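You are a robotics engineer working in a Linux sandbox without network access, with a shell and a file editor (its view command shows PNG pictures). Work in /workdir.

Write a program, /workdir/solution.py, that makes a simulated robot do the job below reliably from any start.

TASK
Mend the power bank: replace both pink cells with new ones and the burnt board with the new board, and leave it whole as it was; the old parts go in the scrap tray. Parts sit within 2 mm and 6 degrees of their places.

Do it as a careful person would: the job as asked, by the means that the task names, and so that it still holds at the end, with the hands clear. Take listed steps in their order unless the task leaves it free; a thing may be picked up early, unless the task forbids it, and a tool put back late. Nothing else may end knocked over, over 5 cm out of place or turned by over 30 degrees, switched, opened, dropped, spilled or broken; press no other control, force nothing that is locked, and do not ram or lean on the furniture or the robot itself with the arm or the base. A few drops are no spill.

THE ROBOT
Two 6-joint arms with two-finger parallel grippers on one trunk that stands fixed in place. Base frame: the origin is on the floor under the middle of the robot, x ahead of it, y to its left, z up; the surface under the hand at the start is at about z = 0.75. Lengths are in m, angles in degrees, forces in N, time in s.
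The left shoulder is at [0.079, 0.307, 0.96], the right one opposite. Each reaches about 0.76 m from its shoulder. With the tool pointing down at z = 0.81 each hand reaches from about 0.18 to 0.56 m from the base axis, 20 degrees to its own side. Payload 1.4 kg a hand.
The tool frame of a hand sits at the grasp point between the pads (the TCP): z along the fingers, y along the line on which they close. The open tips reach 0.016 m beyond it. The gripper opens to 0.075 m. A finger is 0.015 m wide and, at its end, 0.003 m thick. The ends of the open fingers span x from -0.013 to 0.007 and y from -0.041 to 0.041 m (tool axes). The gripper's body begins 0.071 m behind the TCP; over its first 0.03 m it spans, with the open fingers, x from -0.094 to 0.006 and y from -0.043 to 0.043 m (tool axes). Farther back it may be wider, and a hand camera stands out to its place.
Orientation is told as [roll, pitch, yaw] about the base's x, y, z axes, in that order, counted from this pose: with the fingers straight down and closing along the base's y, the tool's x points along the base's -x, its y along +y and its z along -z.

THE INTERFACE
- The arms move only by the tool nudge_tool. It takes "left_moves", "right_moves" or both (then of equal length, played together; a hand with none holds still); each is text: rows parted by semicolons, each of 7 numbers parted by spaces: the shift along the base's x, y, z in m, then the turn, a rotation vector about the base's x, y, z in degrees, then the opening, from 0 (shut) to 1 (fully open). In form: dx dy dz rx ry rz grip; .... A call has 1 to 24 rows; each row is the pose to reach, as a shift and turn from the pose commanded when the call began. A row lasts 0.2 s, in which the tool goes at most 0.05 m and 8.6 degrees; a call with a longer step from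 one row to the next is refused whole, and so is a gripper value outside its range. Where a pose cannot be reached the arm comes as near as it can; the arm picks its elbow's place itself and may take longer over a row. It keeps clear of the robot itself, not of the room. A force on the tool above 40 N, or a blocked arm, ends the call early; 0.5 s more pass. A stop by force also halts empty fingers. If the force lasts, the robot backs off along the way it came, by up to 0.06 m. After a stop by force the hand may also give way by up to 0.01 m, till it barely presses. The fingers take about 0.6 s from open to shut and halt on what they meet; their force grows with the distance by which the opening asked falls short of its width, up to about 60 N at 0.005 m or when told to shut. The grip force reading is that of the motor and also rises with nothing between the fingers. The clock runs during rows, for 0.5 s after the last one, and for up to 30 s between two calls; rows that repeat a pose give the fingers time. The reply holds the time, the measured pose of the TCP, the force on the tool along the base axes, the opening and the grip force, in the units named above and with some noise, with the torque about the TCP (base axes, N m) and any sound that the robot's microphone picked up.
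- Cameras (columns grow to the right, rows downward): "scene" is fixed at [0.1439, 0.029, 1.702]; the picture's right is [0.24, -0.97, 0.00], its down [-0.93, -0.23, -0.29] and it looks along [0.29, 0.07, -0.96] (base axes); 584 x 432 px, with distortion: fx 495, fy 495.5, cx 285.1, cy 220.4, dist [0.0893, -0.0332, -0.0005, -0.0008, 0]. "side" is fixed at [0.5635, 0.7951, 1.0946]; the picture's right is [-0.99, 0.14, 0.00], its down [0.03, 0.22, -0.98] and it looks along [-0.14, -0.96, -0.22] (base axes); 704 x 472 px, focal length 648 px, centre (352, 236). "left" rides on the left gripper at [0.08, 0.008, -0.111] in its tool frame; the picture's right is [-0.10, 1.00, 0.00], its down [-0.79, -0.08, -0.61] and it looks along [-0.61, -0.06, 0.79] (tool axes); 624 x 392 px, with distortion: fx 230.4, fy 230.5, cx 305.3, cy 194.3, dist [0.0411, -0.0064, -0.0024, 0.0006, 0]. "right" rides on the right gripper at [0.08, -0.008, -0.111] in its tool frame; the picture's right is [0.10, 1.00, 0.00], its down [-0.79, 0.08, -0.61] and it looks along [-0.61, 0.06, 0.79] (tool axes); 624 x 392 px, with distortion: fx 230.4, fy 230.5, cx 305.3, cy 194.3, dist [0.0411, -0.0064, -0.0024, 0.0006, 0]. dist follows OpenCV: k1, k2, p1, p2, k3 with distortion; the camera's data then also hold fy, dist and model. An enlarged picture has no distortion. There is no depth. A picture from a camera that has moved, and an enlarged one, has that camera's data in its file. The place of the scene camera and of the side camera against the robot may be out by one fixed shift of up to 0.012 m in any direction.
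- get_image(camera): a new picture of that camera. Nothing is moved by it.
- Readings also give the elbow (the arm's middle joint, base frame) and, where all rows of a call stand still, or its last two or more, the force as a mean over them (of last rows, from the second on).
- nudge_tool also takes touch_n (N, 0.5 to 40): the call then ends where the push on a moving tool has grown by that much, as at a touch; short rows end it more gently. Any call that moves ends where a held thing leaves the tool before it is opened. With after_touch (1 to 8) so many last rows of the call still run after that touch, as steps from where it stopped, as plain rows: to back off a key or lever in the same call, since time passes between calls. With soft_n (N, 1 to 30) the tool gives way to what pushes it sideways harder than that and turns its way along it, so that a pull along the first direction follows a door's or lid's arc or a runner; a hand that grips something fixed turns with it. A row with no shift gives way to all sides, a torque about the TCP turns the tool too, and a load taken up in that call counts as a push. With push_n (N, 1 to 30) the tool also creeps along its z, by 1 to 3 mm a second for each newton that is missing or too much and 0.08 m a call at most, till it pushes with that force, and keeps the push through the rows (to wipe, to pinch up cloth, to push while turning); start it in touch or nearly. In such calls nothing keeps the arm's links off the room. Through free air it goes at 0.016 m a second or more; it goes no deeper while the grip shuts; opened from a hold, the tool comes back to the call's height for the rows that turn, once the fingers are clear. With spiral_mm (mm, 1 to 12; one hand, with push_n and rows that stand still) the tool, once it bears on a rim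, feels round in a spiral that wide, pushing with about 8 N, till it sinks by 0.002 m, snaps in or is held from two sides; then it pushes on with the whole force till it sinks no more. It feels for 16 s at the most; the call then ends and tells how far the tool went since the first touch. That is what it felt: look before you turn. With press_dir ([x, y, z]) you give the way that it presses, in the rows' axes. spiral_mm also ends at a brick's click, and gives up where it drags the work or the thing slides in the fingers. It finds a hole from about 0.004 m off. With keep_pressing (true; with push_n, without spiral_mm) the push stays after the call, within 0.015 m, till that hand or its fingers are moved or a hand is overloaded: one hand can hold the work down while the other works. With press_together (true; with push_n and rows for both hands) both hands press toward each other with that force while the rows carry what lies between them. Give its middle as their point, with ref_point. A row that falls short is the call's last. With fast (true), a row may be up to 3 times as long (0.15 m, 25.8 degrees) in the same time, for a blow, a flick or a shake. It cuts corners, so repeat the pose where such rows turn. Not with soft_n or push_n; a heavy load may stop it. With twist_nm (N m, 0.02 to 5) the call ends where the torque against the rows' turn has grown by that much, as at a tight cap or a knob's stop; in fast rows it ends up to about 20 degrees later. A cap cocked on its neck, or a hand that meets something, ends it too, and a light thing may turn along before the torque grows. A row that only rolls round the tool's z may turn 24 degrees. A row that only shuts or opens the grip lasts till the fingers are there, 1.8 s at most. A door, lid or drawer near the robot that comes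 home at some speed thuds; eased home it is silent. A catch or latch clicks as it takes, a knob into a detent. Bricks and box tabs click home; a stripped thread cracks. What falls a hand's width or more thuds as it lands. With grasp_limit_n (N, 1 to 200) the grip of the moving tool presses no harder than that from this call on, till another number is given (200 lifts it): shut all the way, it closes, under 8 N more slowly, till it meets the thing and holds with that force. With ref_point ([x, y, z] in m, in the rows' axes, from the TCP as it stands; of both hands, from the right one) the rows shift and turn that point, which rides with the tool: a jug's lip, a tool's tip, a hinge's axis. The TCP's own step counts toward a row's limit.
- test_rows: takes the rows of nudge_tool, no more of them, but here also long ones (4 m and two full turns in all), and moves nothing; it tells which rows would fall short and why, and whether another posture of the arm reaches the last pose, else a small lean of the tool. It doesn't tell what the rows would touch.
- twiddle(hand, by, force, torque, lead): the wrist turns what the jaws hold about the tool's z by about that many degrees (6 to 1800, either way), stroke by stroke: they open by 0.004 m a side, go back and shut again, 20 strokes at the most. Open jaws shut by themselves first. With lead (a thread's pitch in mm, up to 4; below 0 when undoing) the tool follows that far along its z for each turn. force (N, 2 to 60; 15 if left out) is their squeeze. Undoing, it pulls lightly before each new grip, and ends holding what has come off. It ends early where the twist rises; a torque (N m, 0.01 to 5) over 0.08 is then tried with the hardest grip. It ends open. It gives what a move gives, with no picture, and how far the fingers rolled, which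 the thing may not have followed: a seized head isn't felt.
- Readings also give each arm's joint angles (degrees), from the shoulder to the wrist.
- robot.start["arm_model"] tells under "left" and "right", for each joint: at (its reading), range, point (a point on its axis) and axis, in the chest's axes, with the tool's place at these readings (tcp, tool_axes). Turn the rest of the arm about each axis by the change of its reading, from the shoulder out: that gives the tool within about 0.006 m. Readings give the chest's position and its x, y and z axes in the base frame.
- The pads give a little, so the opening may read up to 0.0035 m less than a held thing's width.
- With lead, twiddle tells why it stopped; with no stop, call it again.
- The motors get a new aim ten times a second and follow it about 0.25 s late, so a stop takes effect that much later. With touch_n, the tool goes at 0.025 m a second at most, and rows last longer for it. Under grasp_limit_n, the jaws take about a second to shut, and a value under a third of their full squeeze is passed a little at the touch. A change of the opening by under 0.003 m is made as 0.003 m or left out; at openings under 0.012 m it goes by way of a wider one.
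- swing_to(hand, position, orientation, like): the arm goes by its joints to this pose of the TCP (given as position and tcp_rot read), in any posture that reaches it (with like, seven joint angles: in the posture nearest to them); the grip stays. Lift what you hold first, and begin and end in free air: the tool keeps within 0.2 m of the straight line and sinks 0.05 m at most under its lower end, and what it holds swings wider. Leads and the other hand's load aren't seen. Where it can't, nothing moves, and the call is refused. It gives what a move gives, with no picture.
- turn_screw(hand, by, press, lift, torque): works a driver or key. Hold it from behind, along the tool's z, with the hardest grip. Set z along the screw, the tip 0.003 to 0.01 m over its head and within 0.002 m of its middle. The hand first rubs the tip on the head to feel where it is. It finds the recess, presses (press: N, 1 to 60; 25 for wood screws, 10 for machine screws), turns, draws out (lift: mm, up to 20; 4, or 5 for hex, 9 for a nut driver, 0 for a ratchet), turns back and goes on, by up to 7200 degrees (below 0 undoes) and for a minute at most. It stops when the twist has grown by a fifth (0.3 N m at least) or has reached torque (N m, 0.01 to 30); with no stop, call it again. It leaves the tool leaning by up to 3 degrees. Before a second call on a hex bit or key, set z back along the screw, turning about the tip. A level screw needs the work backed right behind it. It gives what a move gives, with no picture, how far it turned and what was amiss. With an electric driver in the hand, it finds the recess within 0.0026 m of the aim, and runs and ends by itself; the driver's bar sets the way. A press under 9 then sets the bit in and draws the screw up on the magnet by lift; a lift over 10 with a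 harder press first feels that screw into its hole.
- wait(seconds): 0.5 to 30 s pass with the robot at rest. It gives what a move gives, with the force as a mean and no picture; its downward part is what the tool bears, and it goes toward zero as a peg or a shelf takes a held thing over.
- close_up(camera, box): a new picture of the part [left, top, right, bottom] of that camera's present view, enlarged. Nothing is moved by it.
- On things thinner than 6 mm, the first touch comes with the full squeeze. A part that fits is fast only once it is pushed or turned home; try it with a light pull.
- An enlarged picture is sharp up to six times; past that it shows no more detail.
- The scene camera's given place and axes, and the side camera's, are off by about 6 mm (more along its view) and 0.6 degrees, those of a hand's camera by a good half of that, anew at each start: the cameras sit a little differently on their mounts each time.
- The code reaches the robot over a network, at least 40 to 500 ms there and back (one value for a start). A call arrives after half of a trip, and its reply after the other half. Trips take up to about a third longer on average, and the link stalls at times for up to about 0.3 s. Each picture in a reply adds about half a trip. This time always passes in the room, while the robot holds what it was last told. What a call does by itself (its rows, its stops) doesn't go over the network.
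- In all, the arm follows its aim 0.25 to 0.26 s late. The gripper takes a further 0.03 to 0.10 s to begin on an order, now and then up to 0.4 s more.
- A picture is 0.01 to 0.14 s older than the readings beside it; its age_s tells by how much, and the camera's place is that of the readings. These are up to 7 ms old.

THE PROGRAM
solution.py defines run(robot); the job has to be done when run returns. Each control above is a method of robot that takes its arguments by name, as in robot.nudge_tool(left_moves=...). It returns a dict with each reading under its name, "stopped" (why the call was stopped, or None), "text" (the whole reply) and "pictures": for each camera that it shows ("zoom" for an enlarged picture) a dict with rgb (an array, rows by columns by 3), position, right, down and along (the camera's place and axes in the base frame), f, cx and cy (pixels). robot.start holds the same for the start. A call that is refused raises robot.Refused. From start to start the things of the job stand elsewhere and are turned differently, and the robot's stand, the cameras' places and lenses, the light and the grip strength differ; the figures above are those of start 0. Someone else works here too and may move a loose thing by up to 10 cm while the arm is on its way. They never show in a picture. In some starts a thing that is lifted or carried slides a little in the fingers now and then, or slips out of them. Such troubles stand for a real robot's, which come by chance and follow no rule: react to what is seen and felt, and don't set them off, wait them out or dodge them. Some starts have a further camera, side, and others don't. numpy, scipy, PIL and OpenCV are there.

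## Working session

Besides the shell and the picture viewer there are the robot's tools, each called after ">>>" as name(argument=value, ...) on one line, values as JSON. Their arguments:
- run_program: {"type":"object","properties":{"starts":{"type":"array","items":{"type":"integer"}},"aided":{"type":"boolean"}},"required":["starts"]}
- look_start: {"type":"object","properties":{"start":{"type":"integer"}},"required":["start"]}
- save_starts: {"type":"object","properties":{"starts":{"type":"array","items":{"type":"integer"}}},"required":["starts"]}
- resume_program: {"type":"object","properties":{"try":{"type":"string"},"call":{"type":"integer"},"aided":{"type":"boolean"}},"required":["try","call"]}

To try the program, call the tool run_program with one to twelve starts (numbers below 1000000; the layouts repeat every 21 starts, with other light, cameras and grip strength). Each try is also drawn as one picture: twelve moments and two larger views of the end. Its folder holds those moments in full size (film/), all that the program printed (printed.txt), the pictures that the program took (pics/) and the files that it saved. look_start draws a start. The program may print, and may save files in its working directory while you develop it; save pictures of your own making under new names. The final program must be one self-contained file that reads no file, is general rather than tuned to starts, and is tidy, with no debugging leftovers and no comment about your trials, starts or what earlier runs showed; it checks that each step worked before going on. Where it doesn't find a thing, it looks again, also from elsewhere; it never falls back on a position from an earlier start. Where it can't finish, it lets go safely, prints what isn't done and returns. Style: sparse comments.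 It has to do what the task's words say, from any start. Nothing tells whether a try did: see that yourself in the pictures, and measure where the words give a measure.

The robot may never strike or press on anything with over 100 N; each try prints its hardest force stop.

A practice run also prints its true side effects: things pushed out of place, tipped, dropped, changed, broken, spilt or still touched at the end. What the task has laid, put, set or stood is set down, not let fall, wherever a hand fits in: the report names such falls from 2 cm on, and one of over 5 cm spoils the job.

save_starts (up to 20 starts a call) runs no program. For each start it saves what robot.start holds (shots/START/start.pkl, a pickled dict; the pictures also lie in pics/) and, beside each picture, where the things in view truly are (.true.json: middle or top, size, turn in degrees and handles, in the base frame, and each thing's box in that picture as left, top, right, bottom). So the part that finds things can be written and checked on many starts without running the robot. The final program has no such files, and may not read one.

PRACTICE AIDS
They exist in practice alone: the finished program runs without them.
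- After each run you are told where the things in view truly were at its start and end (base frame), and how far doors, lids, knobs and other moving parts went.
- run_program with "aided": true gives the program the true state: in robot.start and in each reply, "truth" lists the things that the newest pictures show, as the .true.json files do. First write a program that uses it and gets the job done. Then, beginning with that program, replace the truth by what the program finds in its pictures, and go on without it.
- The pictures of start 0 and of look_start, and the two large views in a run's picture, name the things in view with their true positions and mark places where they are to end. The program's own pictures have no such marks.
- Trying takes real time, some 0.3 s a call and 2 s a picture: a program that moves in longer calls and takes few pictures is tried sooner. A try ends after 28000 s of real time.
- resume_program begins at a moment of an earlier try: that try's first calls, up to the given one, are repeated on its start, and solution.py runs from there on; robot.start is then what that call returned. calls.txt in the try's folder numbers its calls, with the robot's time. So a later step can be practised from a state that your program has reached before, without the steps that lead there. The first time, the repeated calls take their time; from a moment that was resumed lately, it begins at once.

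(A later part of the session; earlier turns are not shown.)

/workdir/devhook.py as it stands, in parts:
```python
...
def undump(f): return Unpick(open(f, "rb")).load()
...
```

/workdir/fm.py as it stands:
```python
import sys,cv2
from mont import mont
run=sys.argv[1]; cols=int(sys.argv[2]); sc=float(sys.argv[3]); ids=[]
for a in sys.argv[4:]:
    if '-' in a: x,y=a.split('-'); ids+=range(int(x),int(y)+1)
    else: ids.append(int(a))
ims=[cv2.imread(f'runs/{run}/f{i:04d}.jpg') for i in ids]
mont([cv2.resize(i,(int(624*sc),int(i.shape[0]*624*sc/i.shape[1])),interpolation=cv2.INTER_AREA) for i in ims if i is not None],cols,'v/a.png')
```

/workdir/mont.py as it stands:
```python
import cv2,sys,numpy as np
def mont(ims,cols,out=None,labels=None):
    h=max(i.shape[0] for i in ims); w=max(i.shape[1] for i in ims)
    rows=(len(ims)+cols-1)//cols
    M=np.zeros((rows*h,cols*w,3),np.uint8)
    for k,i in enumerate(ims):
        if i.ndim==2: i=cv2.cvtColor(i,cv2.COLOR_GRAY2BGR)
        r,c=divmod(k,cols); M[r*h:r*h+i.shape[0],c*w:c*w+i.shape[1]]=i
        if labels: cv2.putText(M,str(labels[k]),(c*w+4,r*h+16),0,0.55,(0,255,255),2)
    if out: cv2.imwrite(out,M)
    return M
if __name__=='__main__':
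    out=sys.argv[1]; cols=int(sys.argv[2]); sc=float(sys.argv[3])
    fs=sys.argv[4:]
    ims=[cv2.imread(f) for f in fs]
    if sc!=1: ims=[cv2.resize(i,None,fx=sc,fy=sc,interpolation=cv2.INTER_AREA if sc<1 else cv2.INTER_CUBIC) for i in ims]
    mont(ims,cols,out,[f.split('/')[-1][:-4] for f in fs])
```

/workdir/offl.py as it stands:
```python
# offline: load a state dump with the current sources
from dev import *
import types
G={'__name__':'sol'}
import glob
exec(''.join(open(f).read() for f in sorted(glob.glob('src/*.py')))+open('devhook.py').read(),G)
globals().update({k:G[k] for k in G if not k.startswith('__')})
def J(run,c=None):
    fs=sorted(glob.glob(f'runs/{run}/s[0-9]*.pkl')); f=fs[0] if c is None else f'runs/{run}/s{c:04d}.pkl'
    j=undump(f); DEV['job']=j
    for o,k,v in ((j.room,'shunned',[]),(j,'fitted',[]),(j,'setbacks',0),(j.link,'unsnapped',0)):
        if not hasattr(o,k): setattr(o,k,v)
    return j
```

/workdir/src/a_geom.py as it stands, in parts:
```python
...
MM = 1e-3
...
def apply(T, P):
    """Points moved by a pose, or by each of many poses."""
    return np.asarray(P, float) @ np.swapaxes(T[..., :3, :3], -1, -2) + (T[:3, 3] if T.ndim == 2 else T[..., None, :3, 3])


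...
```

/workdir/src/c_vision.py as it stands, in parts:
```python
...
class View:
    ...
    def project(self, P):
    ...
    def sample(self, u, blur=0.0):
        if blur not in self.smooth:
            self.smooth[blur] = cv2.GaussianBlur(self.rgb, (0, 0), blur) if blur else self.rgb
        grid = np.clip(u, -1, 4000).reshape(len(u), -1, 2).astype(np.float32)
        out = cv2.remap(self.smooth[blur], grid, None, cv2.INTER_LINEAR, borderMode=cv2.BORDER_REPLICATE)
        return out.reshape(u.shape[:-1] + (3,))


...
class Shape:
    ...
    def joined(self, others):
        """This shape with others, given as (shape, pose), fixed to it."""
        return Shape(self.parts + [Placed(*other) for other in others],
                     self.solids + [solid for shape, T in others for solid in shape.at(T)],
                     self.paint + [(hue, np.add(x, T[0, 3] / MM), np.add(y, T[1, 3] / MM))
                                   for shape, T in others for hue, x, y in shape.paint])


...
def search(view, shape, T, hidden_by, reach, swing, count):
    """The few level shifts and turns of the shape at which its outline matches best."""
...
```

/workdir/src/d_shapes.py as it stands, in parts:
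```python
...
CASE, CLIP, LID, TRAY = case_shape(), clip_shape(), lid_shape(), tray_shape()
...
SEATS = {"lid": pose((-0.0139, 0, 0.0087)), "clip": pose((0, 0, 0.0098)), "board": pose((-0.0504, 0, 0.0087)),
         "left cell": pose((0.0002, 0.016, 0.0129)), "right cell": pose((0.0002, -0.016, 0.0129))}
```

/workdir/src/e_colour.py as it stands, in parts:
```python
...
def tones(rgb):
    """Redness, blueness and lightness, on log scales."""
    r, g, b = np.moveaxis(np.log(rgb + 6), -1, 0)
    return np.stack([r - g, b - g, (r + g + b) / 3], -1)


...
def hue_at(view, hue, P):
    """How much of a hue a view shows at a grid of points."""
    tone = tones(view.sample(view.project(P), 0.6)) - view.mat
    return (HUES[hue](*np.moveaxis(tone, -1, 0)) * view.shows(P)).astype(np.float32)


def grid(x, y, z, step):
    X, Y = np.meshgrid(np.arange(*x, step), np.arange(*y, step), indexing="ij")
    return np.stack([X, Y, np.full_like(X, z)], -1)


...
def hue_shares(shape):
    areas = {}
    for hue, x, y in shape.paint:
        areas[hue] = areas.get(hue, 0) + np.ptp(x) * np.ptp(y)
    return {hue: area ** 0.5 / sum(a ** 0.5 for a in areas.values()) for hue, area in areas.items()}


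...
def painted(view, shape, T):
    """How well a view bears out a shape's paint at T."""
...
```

View /workdir/v/a.png

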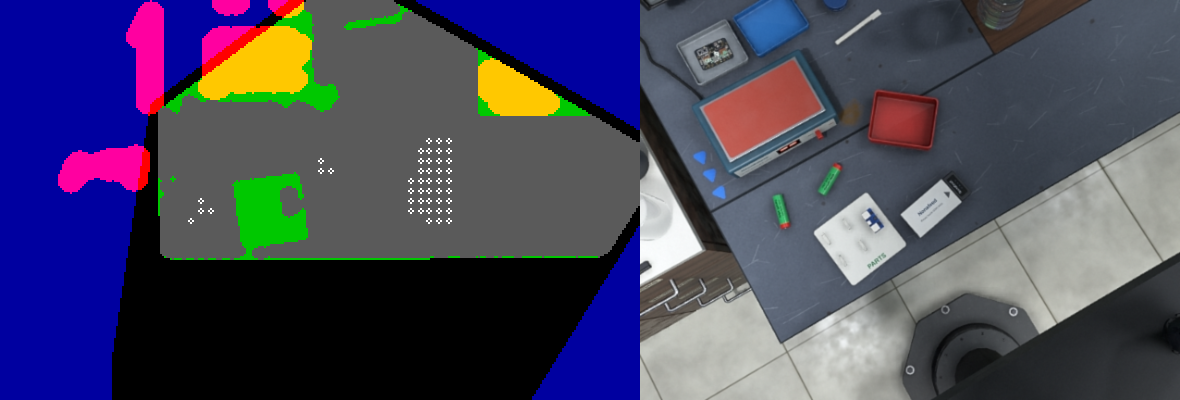

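```bash
cd /workdir; grep "spot:new board" runs/034_start2/log.txt | cut -c1-100 | head -30;  grep -h "BOTTLE" runs/034_*/log.txt | tr '\n' ' '; for s in 0 1 2 3 5 6 7 8 10 11; do echo -n "$s:"; grep -B200 -m1 "^P" runs/034_start$s/log.txt | grep spot | awk '{k=$3" "$4; sub("spot:","",k); if($5>m[k])m[k]=$5} END{for(k in m) printf " %s %s;",k,m[k]; print ""}'; done
```

```text
    f17 s spot:new board 0.09 18 [-5. 7.5 -6.3 -2.9 1.3 -3. ]
    f18 s spot:new board 0.28 32 [ 0.5 -2.7 21.9 6.9 -2.4 -1.6]
    f19 s spot:new board 0.11 13 [ -8.7 1.7 -2.8 -0.9 -1.1 -10.2]
    f20 s spot:new board 0.12 24 [0. 7.1 8.8 0.7 0.6 9.4]
    f21 s spot:new board 0.19 22 [-3. 1.7 6.2 2. -0.5 0.3]
    f22 s spot:new board 0.13 17 [ 1.7 7.5 2.6 0.2 -0.4 -0.6]
    f23 s spot:new board 0.10 16 [-9.7 2.4 -7.3 -4.6 1.3 -4.6]
    f24 s spot:new board 0.23 25 [ 0.2 -2.8 22.1 6.9 0.2 0. ]
    f25 s spot:new board 0.12 13 [-10.3 0.8 -3.4 -1.7 0.1 -14.1]
    f26 l spot:new board 0.61 67 [-7.9 1.2 20.3 -2.7 0.1 -1.1]
    f27 l spot:new board 0.16 19 [ 5.1 -1.4 0.7 -0.8 1.2 -14.6]
    f28 l spot:new board 0.41 72 [-7.8 1.2 20.3 -0.9 -1. -1.1]
    f29 l spot:new board 0.19 21 [ -0.3 6.3 -0.4 -2.4 3.3 -16.3]
    f30 l spot:new board 0.20 21 [ 1.9 -0.8 0.5 -0.2 0.3 9.6]
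    f31 l spot:new board 0.16 28 [ -7.6 7.1 3.3 0.5 1.5 -16.8]
    f32 l spot:new board 0.19 31 [4.7 3.2 5.5 0.6 0.1 1.1]
    f33 l spot:new board 0.16 18 [-1.5 -2.4 -0.7 -2.5 -0.3 -1.5]
    f35 r spot:new board 0.31 33 [ 3.2 3.9 6.1 -6.6 -0.1 7.5]
    f36 r spot:new board 0.20 40 [ 6. 10.6 3.2 5.3 6.3 0.2]
    f37 r spot:new board 0.21 36 [ 3.4 3.1 5. -1.1 -1.4 4.4]
    f142 r spot:new board 0.15 30 [-9.6 -5. -0.3 1.8 1.1 15.2]
    f143 r spot:new board 0.06 10 [ 1.6 -2.1 3.4 -0.3 -0. -2.7]
    f144 r spot:new board 0.25 29 [ 3.5 -7.4 -2.6 -2.1 11.7 11. ]
    f145 r spot:new board 0.11 15 [ 2.2 -0.8 2.2 0.7 1.2 6.2]
    f146 r spot:new board 0.13 12 [-11.2 7.5 -0.3 7.2 5.5 -7.7]
    f147 r spot:new board 0.12 11 [ 3.4 -2.2 2.1 -1.2 2. -2.4]
    f148 r spot:new board 0.22 26 [ 1.6 5.4 -0.1 -4.4 5.8 -11.2]
    f149 r spot:new board 0.53 17 [ -0.4 4.6 2.2 0. 7.7 -14.7]
    f150 r spot:new board 0.31 15 [-1.8 11.1 3.8 0.4 3.5 -7.4]
    f151 s spot:new board 0.19 22 [-3. -0.3 7.4 2.8 -1. 1.2]
BOTTLE [ 364. -392. 750.] BOTTLE [ 720. -248. 750.] BOTTLE [ 724. -384. 750.] BOTTLE [ 572. -272. 750.] BOTTLE [ 608. -328. 750.] BOTTLE [ 548. -280. 750.] BOTTLE [ 356. -320. 750.] BOTTLE [ 424. -316. 750.] BOTTLE [ 584. -384. 750.] BOTTLE [ 688. -388. 750.] 0: new cell 0.88; scrap tray 0.82; new board 0.70; power bank 0.91;
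1: new cell 0.88; scrap tray 0.86; new board 0.62; power bank 0.90;
2: new cell 0.90; scrap tray 0.83; new board 0.61; power bank 0.86;
3: new cell 0.89; scrap tray 0.74; new board 0.64; power bank 0.90;
5: new cell 0.90; scrap tray 0.86; new board 0.67; power bank 0.89;
6: new cell 0.85; scrap tray 0.86; new board 0.72; power bank 0.92;
7: new cell 0.89; scrap tray 0.81; new board 0.73; power bank 0.93;
8: new cell 0.89; scrap tray 0.87; new board 0.75; power bank 0.91;
10: new cell 0.84; scrap tray 0.75; new board 0.68; power bank 0.89;
11: new cell 0.88; scrap tray 0.84; new board 0.75; power bank 0.86;
```

```bash
cd /workdir; python3 fm.py 034_start2 3 0.65 18 21 24 26 28 152-155; grep "spot:new board" runs/034_start2/log.txt | cut -c1-100 | tail -n +31
```

```text
    f152 s spot:new board 0.11 20 [ 2.3 -4.1 -2.6 -1.7 1.3 -5.3]
    f153 s spot:new board 0.15 25 [-11.7 0.8 10.2 0.5 -0.2 1.3]
    f154 s spot:new board 0.09 17 [-6.8 4.4 -2.8 -2. 0.8 0.3]
    f155 s spot:new board 0.13 16 [ 7. -0.7 -2.3 1. -0.9 -8.6]
    f156 s spot:new board 0.12 14 [-9.9 1.2 -4.4 -1.2 -0.9 -8.7]
    f157 s spot:new board 0.10 16 [-9.3 -1.9 -0.9 1.7 2.2 15.2]
    f158 s spot:new board 0.23 24 [ 0.3 -4.5 24.4 7.5 -0.4 1. ]
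    f159 s spot:new board 0.14 17 [ -9.2 8. -12.6 -3. 1.5 -10.9]
    f160 l spot:new board 0.18 21 [ 0.1 7. -0.6 -1.3 3.2 -24.1]
    f161 l spot:new board 0.20 21 [ 3.2 -0.9 -3. -1. 1.1 10.4]
    f162 l spot:new board 0.12 21 [-5.9 3.6 -0. -5.6 -1.8 -8.8]
    f163 l spot:new board 0.34 33 [ 2. -1.1 4.1 3.8 -0.8 9.9]
    f164 l spot:new board 0.41 74 [-12.6 8.5 11.3 -0.3 1.4 -20.2]
    f165 l spot:new board 0.31 43 [-1. -0.9 17.9 1.2 2. 9.8]
    f166 l spot:new board 0.18 21 [ -9.9 -6.1 6.6 1.3 -1.5 -15.2]
    f167 l spot:new board 0.17 31 [ 1.2 4.2 5.7 -3.8 3.4 3. ]
    f168 l spot:new board 0.20 35 [-7.1 -0.8 3.7 13.9 -1.8 -1.8]
    f169 r spot:new board 0.21 38 [ 5.4 7.1 0.2 5. -1.2 -2.6]
    f170 r spot:new board 0.30 30 [ 2.9 10. 5.3 -6. -4.3 11.8]
    f171 r spot:new board 0.27 29 [ -1.5 5.2 -0.1 8.1 -1.2 -10.4]
    f172 r spot:new board 0.21 37 [ 15.1 5.1 -4.8 3.2 -0.9 -13.4]
    f173 r spot:new board 0.22 36 [ 3.2 5.3 -1.9 6.8 -1.7 0.5]
    f174 r spot:new board 0.22 23 [-4.3 1.9 -0.2 2.1 3. 12.4]
    f175 l spot:new board 0.55 96 [-3. 1.1 8.2 0.1 1.6 -0.2]
    f176 l spot:new board 0.18 22 [ -2.1 10.9 1.4 3.5 -1.1 -17. ]
    f177 l spot:new board 0.40 47 [ 0.6 -0.3 1.9 2.6 -2.3 2.2]
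```

View /workdir/v/a.png

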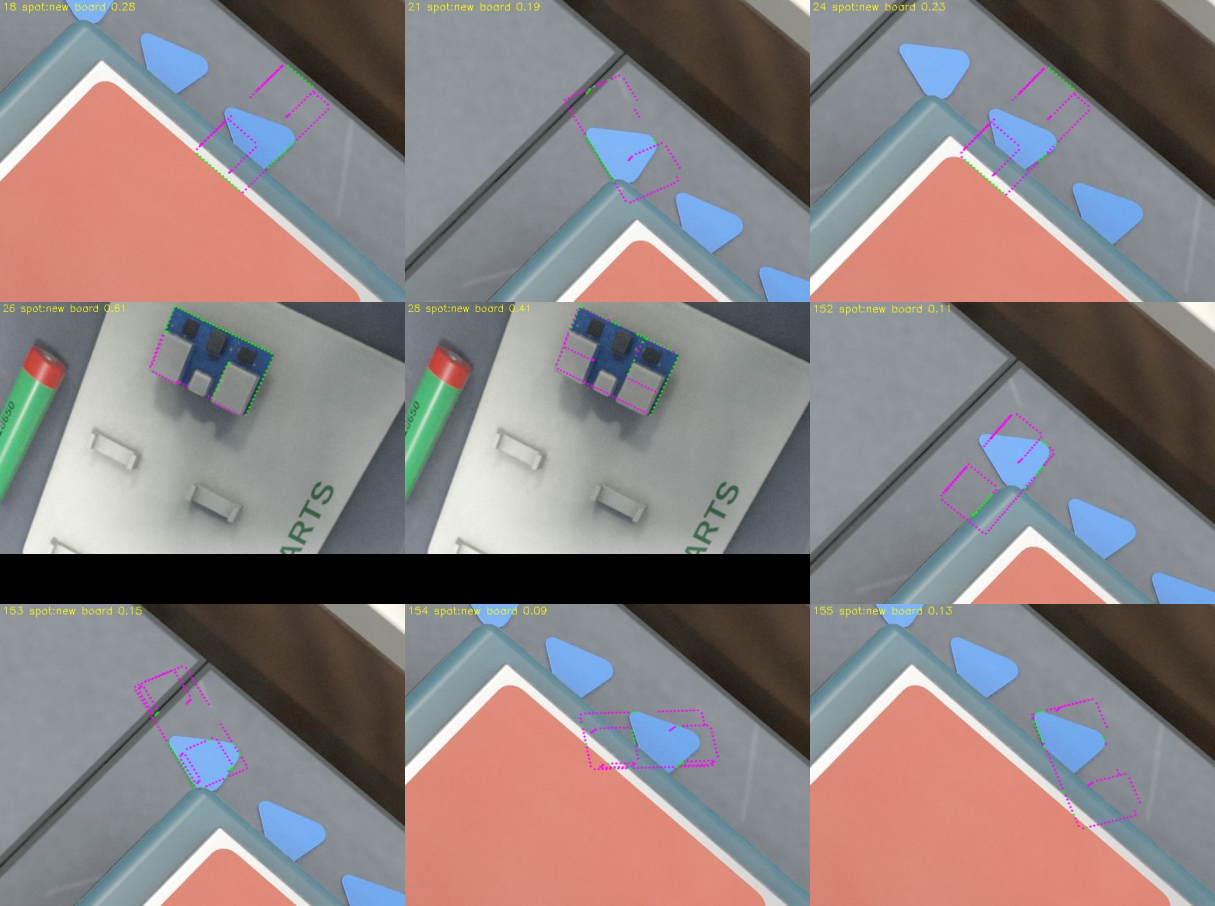

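```bash
cd /workdir; cat >> offl.py <<'E'
def F(run,i):
    d=undump(f'runs/{run}/f{i:04d}.pkl'); v=d['v']; v.rgb=cv2.imdecode(v.rgb,1).astype(np.float32)
    d['full']=d['shape']
    if d['shape'] is CASE:
        sh=[s for s in d['seats'] if s[1]=='lid'] or d['seats']; d['full']=CASE.joined([(a,SEATS[b]) for a,b in sh])
    return d
def fits(pat,what):
    import re
    for lg in sorted(glob.glob(f'runs/{pat}/log.txt')):
        for l in open(lg):
            m=re.match(r'    f(\d+) (\w) (.*) (-?\d\.\d\d) (\d+) ',l)
            if m and re.search(what,m[3]): yield lg.split('/')[1],int(m[1]),m[2],m[3],float(m[4])
E
cat > t9.py <<'E'
from offl import *
np.set_printoptions(precision=2)
rows={}
for run,i,cam,name,m in fits('03[234]*','spot'):
    if m<0.45: continue
    d=F(run,i); v=d['v']; sh=d['full']; per={}
    for hue in hue_shares(sh):
        P=np.vstack([grid(np.multiply(x,MM),np.multiply(y,MM),0.7*sh.high[2],1.5*MM).reshape(-1,3) for n,x,y in sh.paint if n==hue])
        per[hue]=round(float(hue_at(v,hue,apply(d['T'],P)[None]).mean()),2)
        if hue=='blue': per['tone']=np.median(tones(v.sample(v.project(apply(d['T'],P))[None]))[0]-v.mat,0)
    rows.setdefault(name,{}).setdefault((run,cam),[]).append((m,i,round(painted(v,sh,d['T']),2),per))
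for name,r in rows.items():
    print(name); best=[(max(x,key=lambda e:e[0]+.4*e[2]),k) for k,x in r.items()]
    for b,k in sorted(best,key=lambda e:e[0][2])[:(14 if 'board' in name else 3)]: print('  ',k,*b)
E
python3 t9.py
```

```text
spot:power bank
   ('034_start8', 's') 0.91 5 0.81 {'dark': 0.58, 'white': 0.92}
   ('032_start9', 's') 0.9 5 0.83 {'dark': 0.55, 'white': 0.97}
   ('034_start10', 's') 0.89 5 0.83 {'dark': 0.56, 'white': 0.97}
spot:scrap tray
   ('032_start9', 's') 0.85 8 0.98 {'red': 0.98}
   ('033_start0', 's') 0.82 8 1.0 {'red': 1.0}
   ('033_start1', 's') 0.85 7 1.0 {'red': 1.0}
spot:new cell
   ('033_start3', 's') 0.89 13 0.89 {'green': 0.92, 'red': 0.82}
   ('034_start3', 's') 0.89 13 0.9 {'green': 0.93, 'red': 0.83}
   ('032_start9', 's') 0.9 11 0.91 {'green': 0.91, 'red': 0.9}
spot:new board
   ('034_start2', 'r') 0.53 149 0.24 {'blue': 0.42, 'tone': array([-0.04,  0.04, -0.53], dtype=float32), 'pale': 0.0}
   ('033_start3', 's') 0.65 19 0.38 {'blue': 0.67, 'tone': array([-0.42,  0.43, -0.87], dtype=float32), 'pale': 0.01}
   ('034_start3', 's') 0.64 19 0.38 {'blue': 0.67, 'tone': array([-0.41,  0.45, -0.86], dtype=float32), 'pale': 0.02}
   ('033_start3', 'l') 0.62 24 0.59 {'blue': 0.67, 'tone': array([-0.36,  0.44, -0.83], dtype=float32), 'pale': 0.5}
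   ('034_start3', 'l') 0.62 25 0.63 {'blue': 0.65, 'tone': array([-0.33,  0.43, -0.76], dtype=float32), 'pale': 0.6}
   ('032_start9', 's') 0.81 17 0.65 {'blue': 0.38, 'tone': array([-0.05,  0.19,  0.38], dtype=float32), 'pale': 1.0}
   ('034_start11', 'l') 0.75 25 0.74 {'blue': 0.68, 'tone': array([-0.38,  0.42, -0.42], dtype=float32), 'pale': 0.82}
   ('033_start1', 'l') 0.64 25 0.8 {'blue': 0.7, 'tone': array([-0.51,  0.49, -0.42], dtype=float32), 'pale': 0.94}
   ('033_start4', 's') 0.81 17 0.81 {'blue': 0.65, 'tone': array([-0.19,  0.35,  0.13], dtype=float32), 'pale': 1.0}
   ('034_start1', 'l') 0.62 25 0.81 {'blue': 0.7, 'tone': array([-0.48,  0.48, -0.46], dtype=float32), 'pale': 0.94}
   ('034_start2', 'l') 0.55 175 0.81 {'blue': 0.7, 'tone': array([-0.45,  0.46, -0.14], dtype=float32), 'pale': 0.96}
   ('034_start7', 's') 0.73 16 0.81 {'blue': 0.66, 'tone': array([-0.38,  0.46, -0.08], dtype=float32), 'pale': 1.0}
   ('033_start5', 's') 0.67 16 0.82 {'blue': 0.67, 'tone': array([-0.26,  0.38,  0.06], dtype=float32), 'pale': 1.0}
   ('034_start5', 's') 0.67 16 0.82 {'blue': 0.67, 'tone': array([-0.26,  0.37,  0.07], dtype=float32), 'pale': 1.0}
spot:cell clip
   ('034_start0', 'l') 0.57 148 0.99 {'yellow': 0.99}
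   ('034_start0', 'r') 0.86 162 1.0 {'yellow': 1.0}
```

```bash
cd /workdir && wc -l src/* && cat build.sh && cat src/a_geom.py src/b_arm.py
```

```text
  152 src/a_geom.py
  290 src/b_arm.py
  314 src/c_vision.py
   94 src/d_shapes.py
   95 src/e_colour.py
  264 src/f_sight.py
  229 src/g_room.py
  205 src/h_plan.py
  411 src/i_job.py
 2054 total
#!/bin/sh
# build.sh final | dev ['python line']
cd /workdir
case $1 in
final) cat src/*.py > solution.py;;
dev) cat src/*.py devhook.py > solution.py; echo "$2" >> solution.py;;
esac
python3 -c "import ast;ast.parse(open('solution.py').read())"
python3 -m pyflakes solution.py 2>/dev/null | head
"""Mend the power bank: open it, swap both cells and the board, and close it again."""
import contextlib
import copy
import functools
import itertools
import math

import cv2
import numpy as np
from scipy import ndimage
from scipy.spatial import ConvexHull
from scipy.spatial.transform import Rotation

MM = 1e-3
DEG = math.pi / 180
HANDS = ("left", "right")
SIDE = {"left": 1, "right": -1}
UP = np.array([0.0, 0.0, 1.0])


class Trouble(Exception):
    """A step did not work out."""


class Missing(Trouble):
    """A thing is not where it was thought to be."""

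    def __init__(self, thing):
        super().__init__("the %s is not to be seen" % thing.name)
        thing.lost = True


# ---------------------------------------------------------------- poses

def rot(vector):
    return cv2.Rodrigues(np.asarray(vector, float).reshape(3, 1))[0]


def rotvec(R):
    return Rotation.from_matrix(R[:3, :3]).as_rotvec()


def pose(p=(0, 0, 0), R=None):
    T = np.eye(4)
    T[:3, 3] = p
    if R is not None:
        T[:3, :3] = R[:3, :3]
    return T


def turn(axis, degrees):
    a = np.multiply(degrees, DEG)
    i, j = (axis + 1) % 3, (axis + 2) % 3
    T = np.broadcast_to(np.eye(4), a.shape + (4, 4)).copy()
    T[..., i, i] = T[..., j, j] = np.cos(a)
    T[..., i, j], T[..., j, i] = -np.sin(a), np.sin(a)
    return T


def flat(x, y, z, yaw):
    x, y, z, yaw = np.broadcast_arrays(x, y, z, yaw)
    return shifted(turn(2, yaw), np.stack([x, y, z], -1))


def inv(T):
    return pose(-T[:3, :3].T @ T[:3, 3], T[:3, :3].T)


def apply(T, P):
    """Points moved by a pose, or by each of many poses."""
    return np.asarray(P, float) @ np.swapaxes(T[..., :3, :3], -1, -2) + (T[:3, 3] if T.ndim == 2 else T[..., None, :3, 3])


def shifted(T, d):
    T = T.copy()
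    T[..., :3, 3] += d
    return T


def nudged(T, step):
    return pose(T[:3, 3] + step[:3], rot(step[3:]) @ T[:3, :3])


def gap(A, B):
    """Shift and turn, in outer axes, that take B to A."""
    return np.r_[A[:3, 3] - B[:3, 3], rotvec(A[:3, :3] @ B[:3, :3].T)]


def yaw_of(T):
    return math.atan2(T[1, 0], T[0, 0]) / DEG


def tilt_of(T):
    return math.acos(min(1.0, max(-1.0, T[2, 2]))) / DEG


def wrap(degrees):
    return (degrees + 180) % 360 - 180


def norm(v):
    return float(np.linalg.norm(v))


def unit(v):
    v = np.asarray(v, float)
    return v / np.maximum(np.linalg.norm(v, axis=-1, keepdims=True), 1e-12)


def ramp(value, low, high):
    return np.clip((value - low) / (high - low), 0, 1)


class Solid:
    """A convex body, as corners and half-spaces."""

    def __init__(self, corners, planes=None):
        self.corners = np.asarray(corners, float)
        if planes is None:
            planes = np.unique(ConvexHull(self.corners).equations.round(6), axis=0)
        self.planes = planes

    def at(self, T, grow=0.0):
        n = self.planes[:, :3] @ T[:3, :3].T
        return Solid(apply(T, self.corners), np.c_[n, self.planes[:, 3] - n @ T[:3, 3] - grow])

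    def distance(self, P):
        return (P @ self.planes[:, :3].T + self.planes[:, 3]).max(axis=-1)

    def hides(self, eye, P, slack=0.4 * MM):
        ray = P - eye
        start = self.planes[:, :3] @ eye + self.planes[:, 3]
        rate = ray @ self.planes[:, :3].T
        rate[np.abs(rate) < 1e-12] = 1e-12
        t = -start / rate
        enter = np.where(rate < 0, t, 0).max(axis=1)
        leave = np.where(rate > 0, t, 1).min(axis=1)
        return (np.minimum(leave, 1) - enter) * np.linalg.norm(ray, axis=1) > slack


def block(x, y, z):
    """A box from its spans in mm."""
    return Solid(np.array(list(itertools.product(x, y, z))) * MM)


def prism(profile, y):
    return Solid(np.array([(x, side, z) for x, z in profile for side in y]) * MM)


def rod(x, radius):
    a = np.arange(12) * math.pi / 6
    return Solid(np.array([(e, radius * math.cos(t), radius * math.sin(t)) for e in x for t in a]) * MM)


# ---------------------------------------------------------------- the arms

DOWN = np.diag([-1.0, 1.0, -1.0, 1.0])
WRIST = np.array([-0.044, 0.0, -0.1663])
UPPER, FORE, NECK, BEND = 0.264, 0.2522, 0.074, 13.77
LIMITS = np.array([[-148, 173], [-88, 118], [2, 175], [-88, 88], [2, 178], [-118, 118]], float)
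STIFFNESS = np.array([80, 80, 80, 10, 10, 10.0]) * DEG
FRICTION = np.array([0.14, 0.30, 0.15, 0.13, 0.22, 0.2])
OPEN, TIP, MOST_OVERSHOOT = 75.0, 16.0, 0.12
PARK = np.array([-12.0, -20, 88, 84, 90, 0])


def root(hand):
    return np.array([0.06, 0.3 * SIDE[hand], 0.96])


def ik(hand, T):
    """Joint angles for tool poses; out of reach, the arm comes out straight."""
    side = SIDE[hand]
    x, y, z = np.moveaxis(T[..., :3, 3] + T[..., :3, :3] @ WRIST - root(hand), -1, 0)
    heading = np.arctan2(y, x) / DEG
    M = turn(2, -heading) @ T @ DOWN
    pitch, roll = np.arctan2(M[..., 0, 2], M[..., 2, 2]), np.arctan2(M[..., 1, 0], M[..., 1, 1])
    lean = -np.arcsin(np.clip(M[..., 1, 2], -1, 1))
    r, z = np.hypot(x, y) - 0.02 + NECK * np.sin(pitch), z + NECK * np.cos(pitch)
    d = np.hypot(r, z)
    e = np.arccos(np.clip((d * d - UPPER ** 2 - FORE ** 2) / (2 * UPPER * FORE), -1, 1))
    shoulder = 90 - (np.arctan2(z, r) + np.arctan2(FORE * np.sin(e), UPPER + FORE * np.cos(e))) / DEG
    elbow = BEND + e / DEG
    return np.stack([-side * heading, shoulder, elbow, 180 + pitch / DEG - shoulder - elbow,
                     90 + side * lean / DEG, side * roll / DEG], -1)


def links(hand, q):
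    """Tool pose, the joints' places and the joints' axes."""
    side = SIDE[hand]
    q = np.moveaxis(np.asarray(q, float), -1, 0)
    A = turn(2, -side * q[0])
    ahead, across, up = (A[..., :3, i] for i in range(3))
    pitch = q[1] + q[2] + q[3]
    places = [root(hand) + 0 * up]
    for length, rise in ((0.02, 0 * pitch), (UPPER, 90 - q[1]), (FORE, 90 + BEND - q[1] - q[2]), (NECK, 90 - pitch)):
        places.append(places[-1] + length * (ahead * np.cos(rise * DEG)[..., None] + up * np.sin(rise * DEG)[..., None]))
    B = A @ turn(1, pitch - 180)
    T = B @ turn(0, side * (q[4] - 90)) @ turn(2, side * q[5]) @ DOWN
    T[..., :3, 3] = places[-1] - T[..., :3, :3] @ WRIST
    axes = [-side * up, across, across, across, side * B[..., :3, 0], -side * T[..., :3, 2]]
    return T, np.stack(places + places[-1:], -2), np.stack(axes, -2)


def fk(hand, q):
    return links(hand, q)[0]


def jacobian(hand, q):
    T, places, axes = links(hand, q)
    return np.vstack([np.cross(axes, T[:3, 3] - places).T, axes.T])


def bend(hand, q, force):
    """How far the soft joints must be aimed beyond q for the tool to press with a force."""
    T, places, axes = links(hand, q)
    return np.cross(axes, T[..., None, :3, 3] - places) @ force / STIFFNESS


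def overshoot(hand, q, aim):
    return np.linalg.norm(fk(hand, aim)[..., :3, 3] - fk(hand, q)[..., :3, 3], axis=-1)


def posture_cost(q):
    """Grows as joints near their limits or the elbow nears straight."""
    room = np.minimum(q - LIMITS[:, 0] - (0, 0, 30, 0, 0, 0), LIMITS[:, 1] - q + (0, 0, 0, 8, 0, 0))
    return (4 * np.maximum(0, 1.5 - room / 12) ** 2 + 5 * np.maximum(0, 6 - room)).sum(-1)


def between(A, B, t):
    return nudged(A, t * gap(B, A))


class Estimate:
    """One Kalman filter for the arms' errors, the cameras' mounts and the places of things."""

    def __init__(self):
        self.P = np.zeros((0, 0))
        self.value, self.slot = {}, {}

    def set(self, key, value, sigma):
        if key not in self.slot:
            self.slot[key] = slice(len(self.P), len(self.P) + 6)
            self.P = np.pad(self.P, (0, 6))
        self.value[key] = value
        self.fade(key, np.zeros(6), sigma)

    def fade(self, key, keep, sigma):
        s = self.slot[key]
        self.P[s] *= keep[:, None]
        self.P[:, s] *= keep
        self.P[s, s] += np.diag(np.square(sigma))

    def matrix(self, parts):
        H = np.zeros((6, len(self.P)))
        for key, block in parts.items():
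            H[:, self.slot[key]] = block
        return H

    def doubt(self, parts):
        H = self.matrix(parts)
        return H @ self.P @ H.T

    def update(self, parts, miss, noise):
        H = self.matrix(parts)
        K = self.P @ H.T @ np.linalg.inv(H @ self.P @ H.T + noise)
        step = K @ miss
        keep = np.eye(len(self.P)) - K @ H
        self.P = keep @ self.P @ keep.T + K @ noise @ K.T
        for key, s in self.slot.items():
            v = self.value[key]
            self.value[key] = nudged(v, step[s]) if v.ndim == 2 else v + step[s]


def sigmas(shift, height, tilt, yaw):
    return np.array([shift * MM, shift * MM, height * MM, tilt * DEG, tilt * DEG, yaw * DEG])


def lever(r):
    """Takes a small motion to the same motion about a point r further on."""
    A = np.eye(6)
    A[:3, 3:] = np.cross(r, np.eye(3))
    return A


class Link:
    """The robot, its latest readings, and how many more catches were heard to open than to close."""

    def __init__(self, robot):
        self.robot = robot
        self.now = dict(robot.start)
        self.unsnapped = 0

    def call(self, name, **arguments):
        try:
            reply = getattr(self.robot, name)(**arguments)
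        except self.robot.Refused as refusal:
            raise Trouble("%s was refused: %s" % (name, refusal))
        self.now.update(reply)
        heard = " ".join(line for line in reply.get("text", "").splitlines() if line.startswith("heard"))
        self.unsnapped += heard.count("pop") - heard.count("snap")
        return reply


class Arm:
    PLAY = np.array([0.14, 0.08, 0.08, 0.12, 0.12, 0.12])
    PLAY_SPAN = np.array([0.3, 4, 4, 4, 2, 2])

    def __init__(self, link, estimate, hand):
        self.link, self.estimate, self.hand = link, estimate, hand
        self.opening, self.aim, self.lag, self.load = OPEN, self.joints, np.zeros(6), None
        estimate.set((hand, "zero"), np.zeros(6), [1.2, 1.2, 1.2, 2.5, 1.5, 2.0])
        estimate.set((hand, "play"), np.zeros(6), self.PLAY)
        estimate.set((hand, "mount"), np.eye(4), sigmas(4, 4, 0.4, 0.4))

    @property
    def reading(self):
        now = self.link.now
        R = Rotation.from_euler("xyz", now[self.hand + "_tcp_rot"], degrees=True).as_matrix()
        return pose(now[self.hand + "_position"], R) @ DOWN

    @property
    def joints(self):
        return ik(self.hand, self.reading)

    @property
    def error(self):
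        return self.estimate.value[self.hand, "zero"] + self.estimate.value[self.hand, "play"]

    @property
    def q(self):
        return self.joints + self.error

    @property
    def T(self):
        return fk(self.hand, self.q)

    @property
    def mount(self):
        return self.estimate.value[self.hand, "mount"]

    @property
    def width(self):
        return self.link.now[self.hand + "_gripper_width"] / MM

    @property
    def force(self):
        """The force that the soft joints put on what the tool touches."""
        J = jacobian(self.hand, self.joints)[:3]
        torque = (self.aim - self.joints) * STIFFNESS
        w = 1 / (FRICTION * STIFFNESS)
        return np.linalg.lstsq((J * w).T, torque * w, rcond=None)[0]

    def joints_for(self, T):
        return ik(self.hand, T) - self.error

    def above(self, T, height):
        """The pose so many mm over T, drawn towards the shoulder if the arm would be too straight."""
        T = shifted(T, UP * height * MM)
        back = unit((root(self.hand) - T[:3, 3]) * (1, 1, 0))
        for _ in range(int(height / 4)):
            if self.joints_for(T)[2] < 39:
                T = shifted(T, back * MM)
        return T

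    def rest(self):
        self.link.call("wait", seconds=0.5)

    def settle(self):
        """Make the commanded pose known again by aiming at the pose that is read."""
        now = self.link.now
        aim = self.joints
        with contextlib.suppress(Trouble):
            self.link.call("swing_to", hand=self.hand, position=list(now[self.hand + "_position"]),
                           orientation=list(now[self.hand + "_tcp_rot"]), like=list(now[self.hand + "_joint angles"]))
        self.aim = aim

    def play(self, aims):
        """Run through joint aims, one row each."""
        before, stopped = self.joints, None
        for i in range(0, len(aims), 18):
            start = fk(self.hand, self.aim)
            rows = [np.r_[gap(fk(self.hand, q), start) / np.repeat([1, DEG], 3), self.opening / OPEN]
                    for q in aims[i:i + 18]]
            text = "; ".join(" ".join("%.6f" % v for v in row) for row in rows)
            reply = self.link.call("nudge_tool", **{self.hand + "_moves": text})
            self.aim = aims[i:i + 18][-1]
            stopped = reply["stopped"] or ("out of reach" if "out of reach" in reply["text"] else None)
            if stopped:
                self.settle()
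                break
        keep = np.exp(-np.abs(self.joints - before) / self.PLAY_SPAN)
        self.estimate.value[self.hand, "play"] *= keep
        self.estimate.fade((self.hand, "play"), keep, self.PLAY * np.sqrt(1 - keep ** 2))
        if self.load and self.opening == 0 and self.width < self.load.width - 5:
            raise Trouble("the %s slipped from the fingers" % self.load.name)
        if stopped:
            raise Trouble("the %s arm was stopped: %s" % (self.hand, stopped))

    def glide(self, corners, step=0.03, least=3):
        """Move the aim through joint-space corners, easing in and out."""
        knots = [self.aim]
        for corner in corners:
            knots += list(np.linspace(knots[-1], corner, 9)[1:])
        poses = [fk(self.hand, q) for q in knots]
        moves = np.array([gap(b, a) for a, b in zip(poses, poses[1:])])
        turns = np.maximum(np.linalg.norm(moves[:, 3:], axis=1) / DEG, np.abs(np.diff(knots, axis=0)).max(1))
        rows = np.maximum(np.linalg.norm(moves[:, :3], axis=1) / step, turns / min(6.5, step / 0.0035))
        way = np.r_[0, np.cumsum(rows + 1e-9)]
        count = max(least, math.ceil(way[-1]) + 2)
        speed = np.minimum(np.minimum(np.arange(1, count + 1), np.arange(count, 0, -1)), 3)
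        stops = np.cumsum(speed) / speed.sum() * way[-1]
        self.play(list(np.array([np.interp(stops, way, column) for column in np.array(knots).T]).T))

    def move(self, T, step=0.012):
        """Take the tool along a straight line to T, leading the joints by their friction."""
        start = self.T
        if posture_cost(self.joints_for(T)) > 70:
            raise Trouble("a pose is out of reach")
        count = 1 + int(norm(gap(T, start)[:3]) / 0.01)
        path = [self.joints_for(between(start, T, (i + 1) / count)) for i in range(count)]
        self.lag = np.clip((path[-1] - self.joints) / 0.5, -1, 1) * FRICTION
        self.glide([q + self.lag for q in path], step)

    def creep(self, T, gain=0.6):
        """A short step to T that makes up for how the joints have been trailing their aim."""
        self.lag += gain * (self.aim - self.joints - self.lag)
        self.glide([self.joints_for(T) + self.lag], 0.004, 2)

    def press(self, newtons):
        """Bear down on what the tool touches."""
        q = self.joints
        lead = bend(self.hand, q, -newtons * UP)
        self.glide([q + lead * min(1, MOST_OVERSHOOT / overshoot(self.hand, q, q + lead))], 0.012)

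    def relax(self):
        self.press(2)
        self.glide([self.joints], 0.02)

    def grip(self, opening):
        self.opening = min(OPEN, max(0.0, opening))
        self.play([self.aim] * 3)
```

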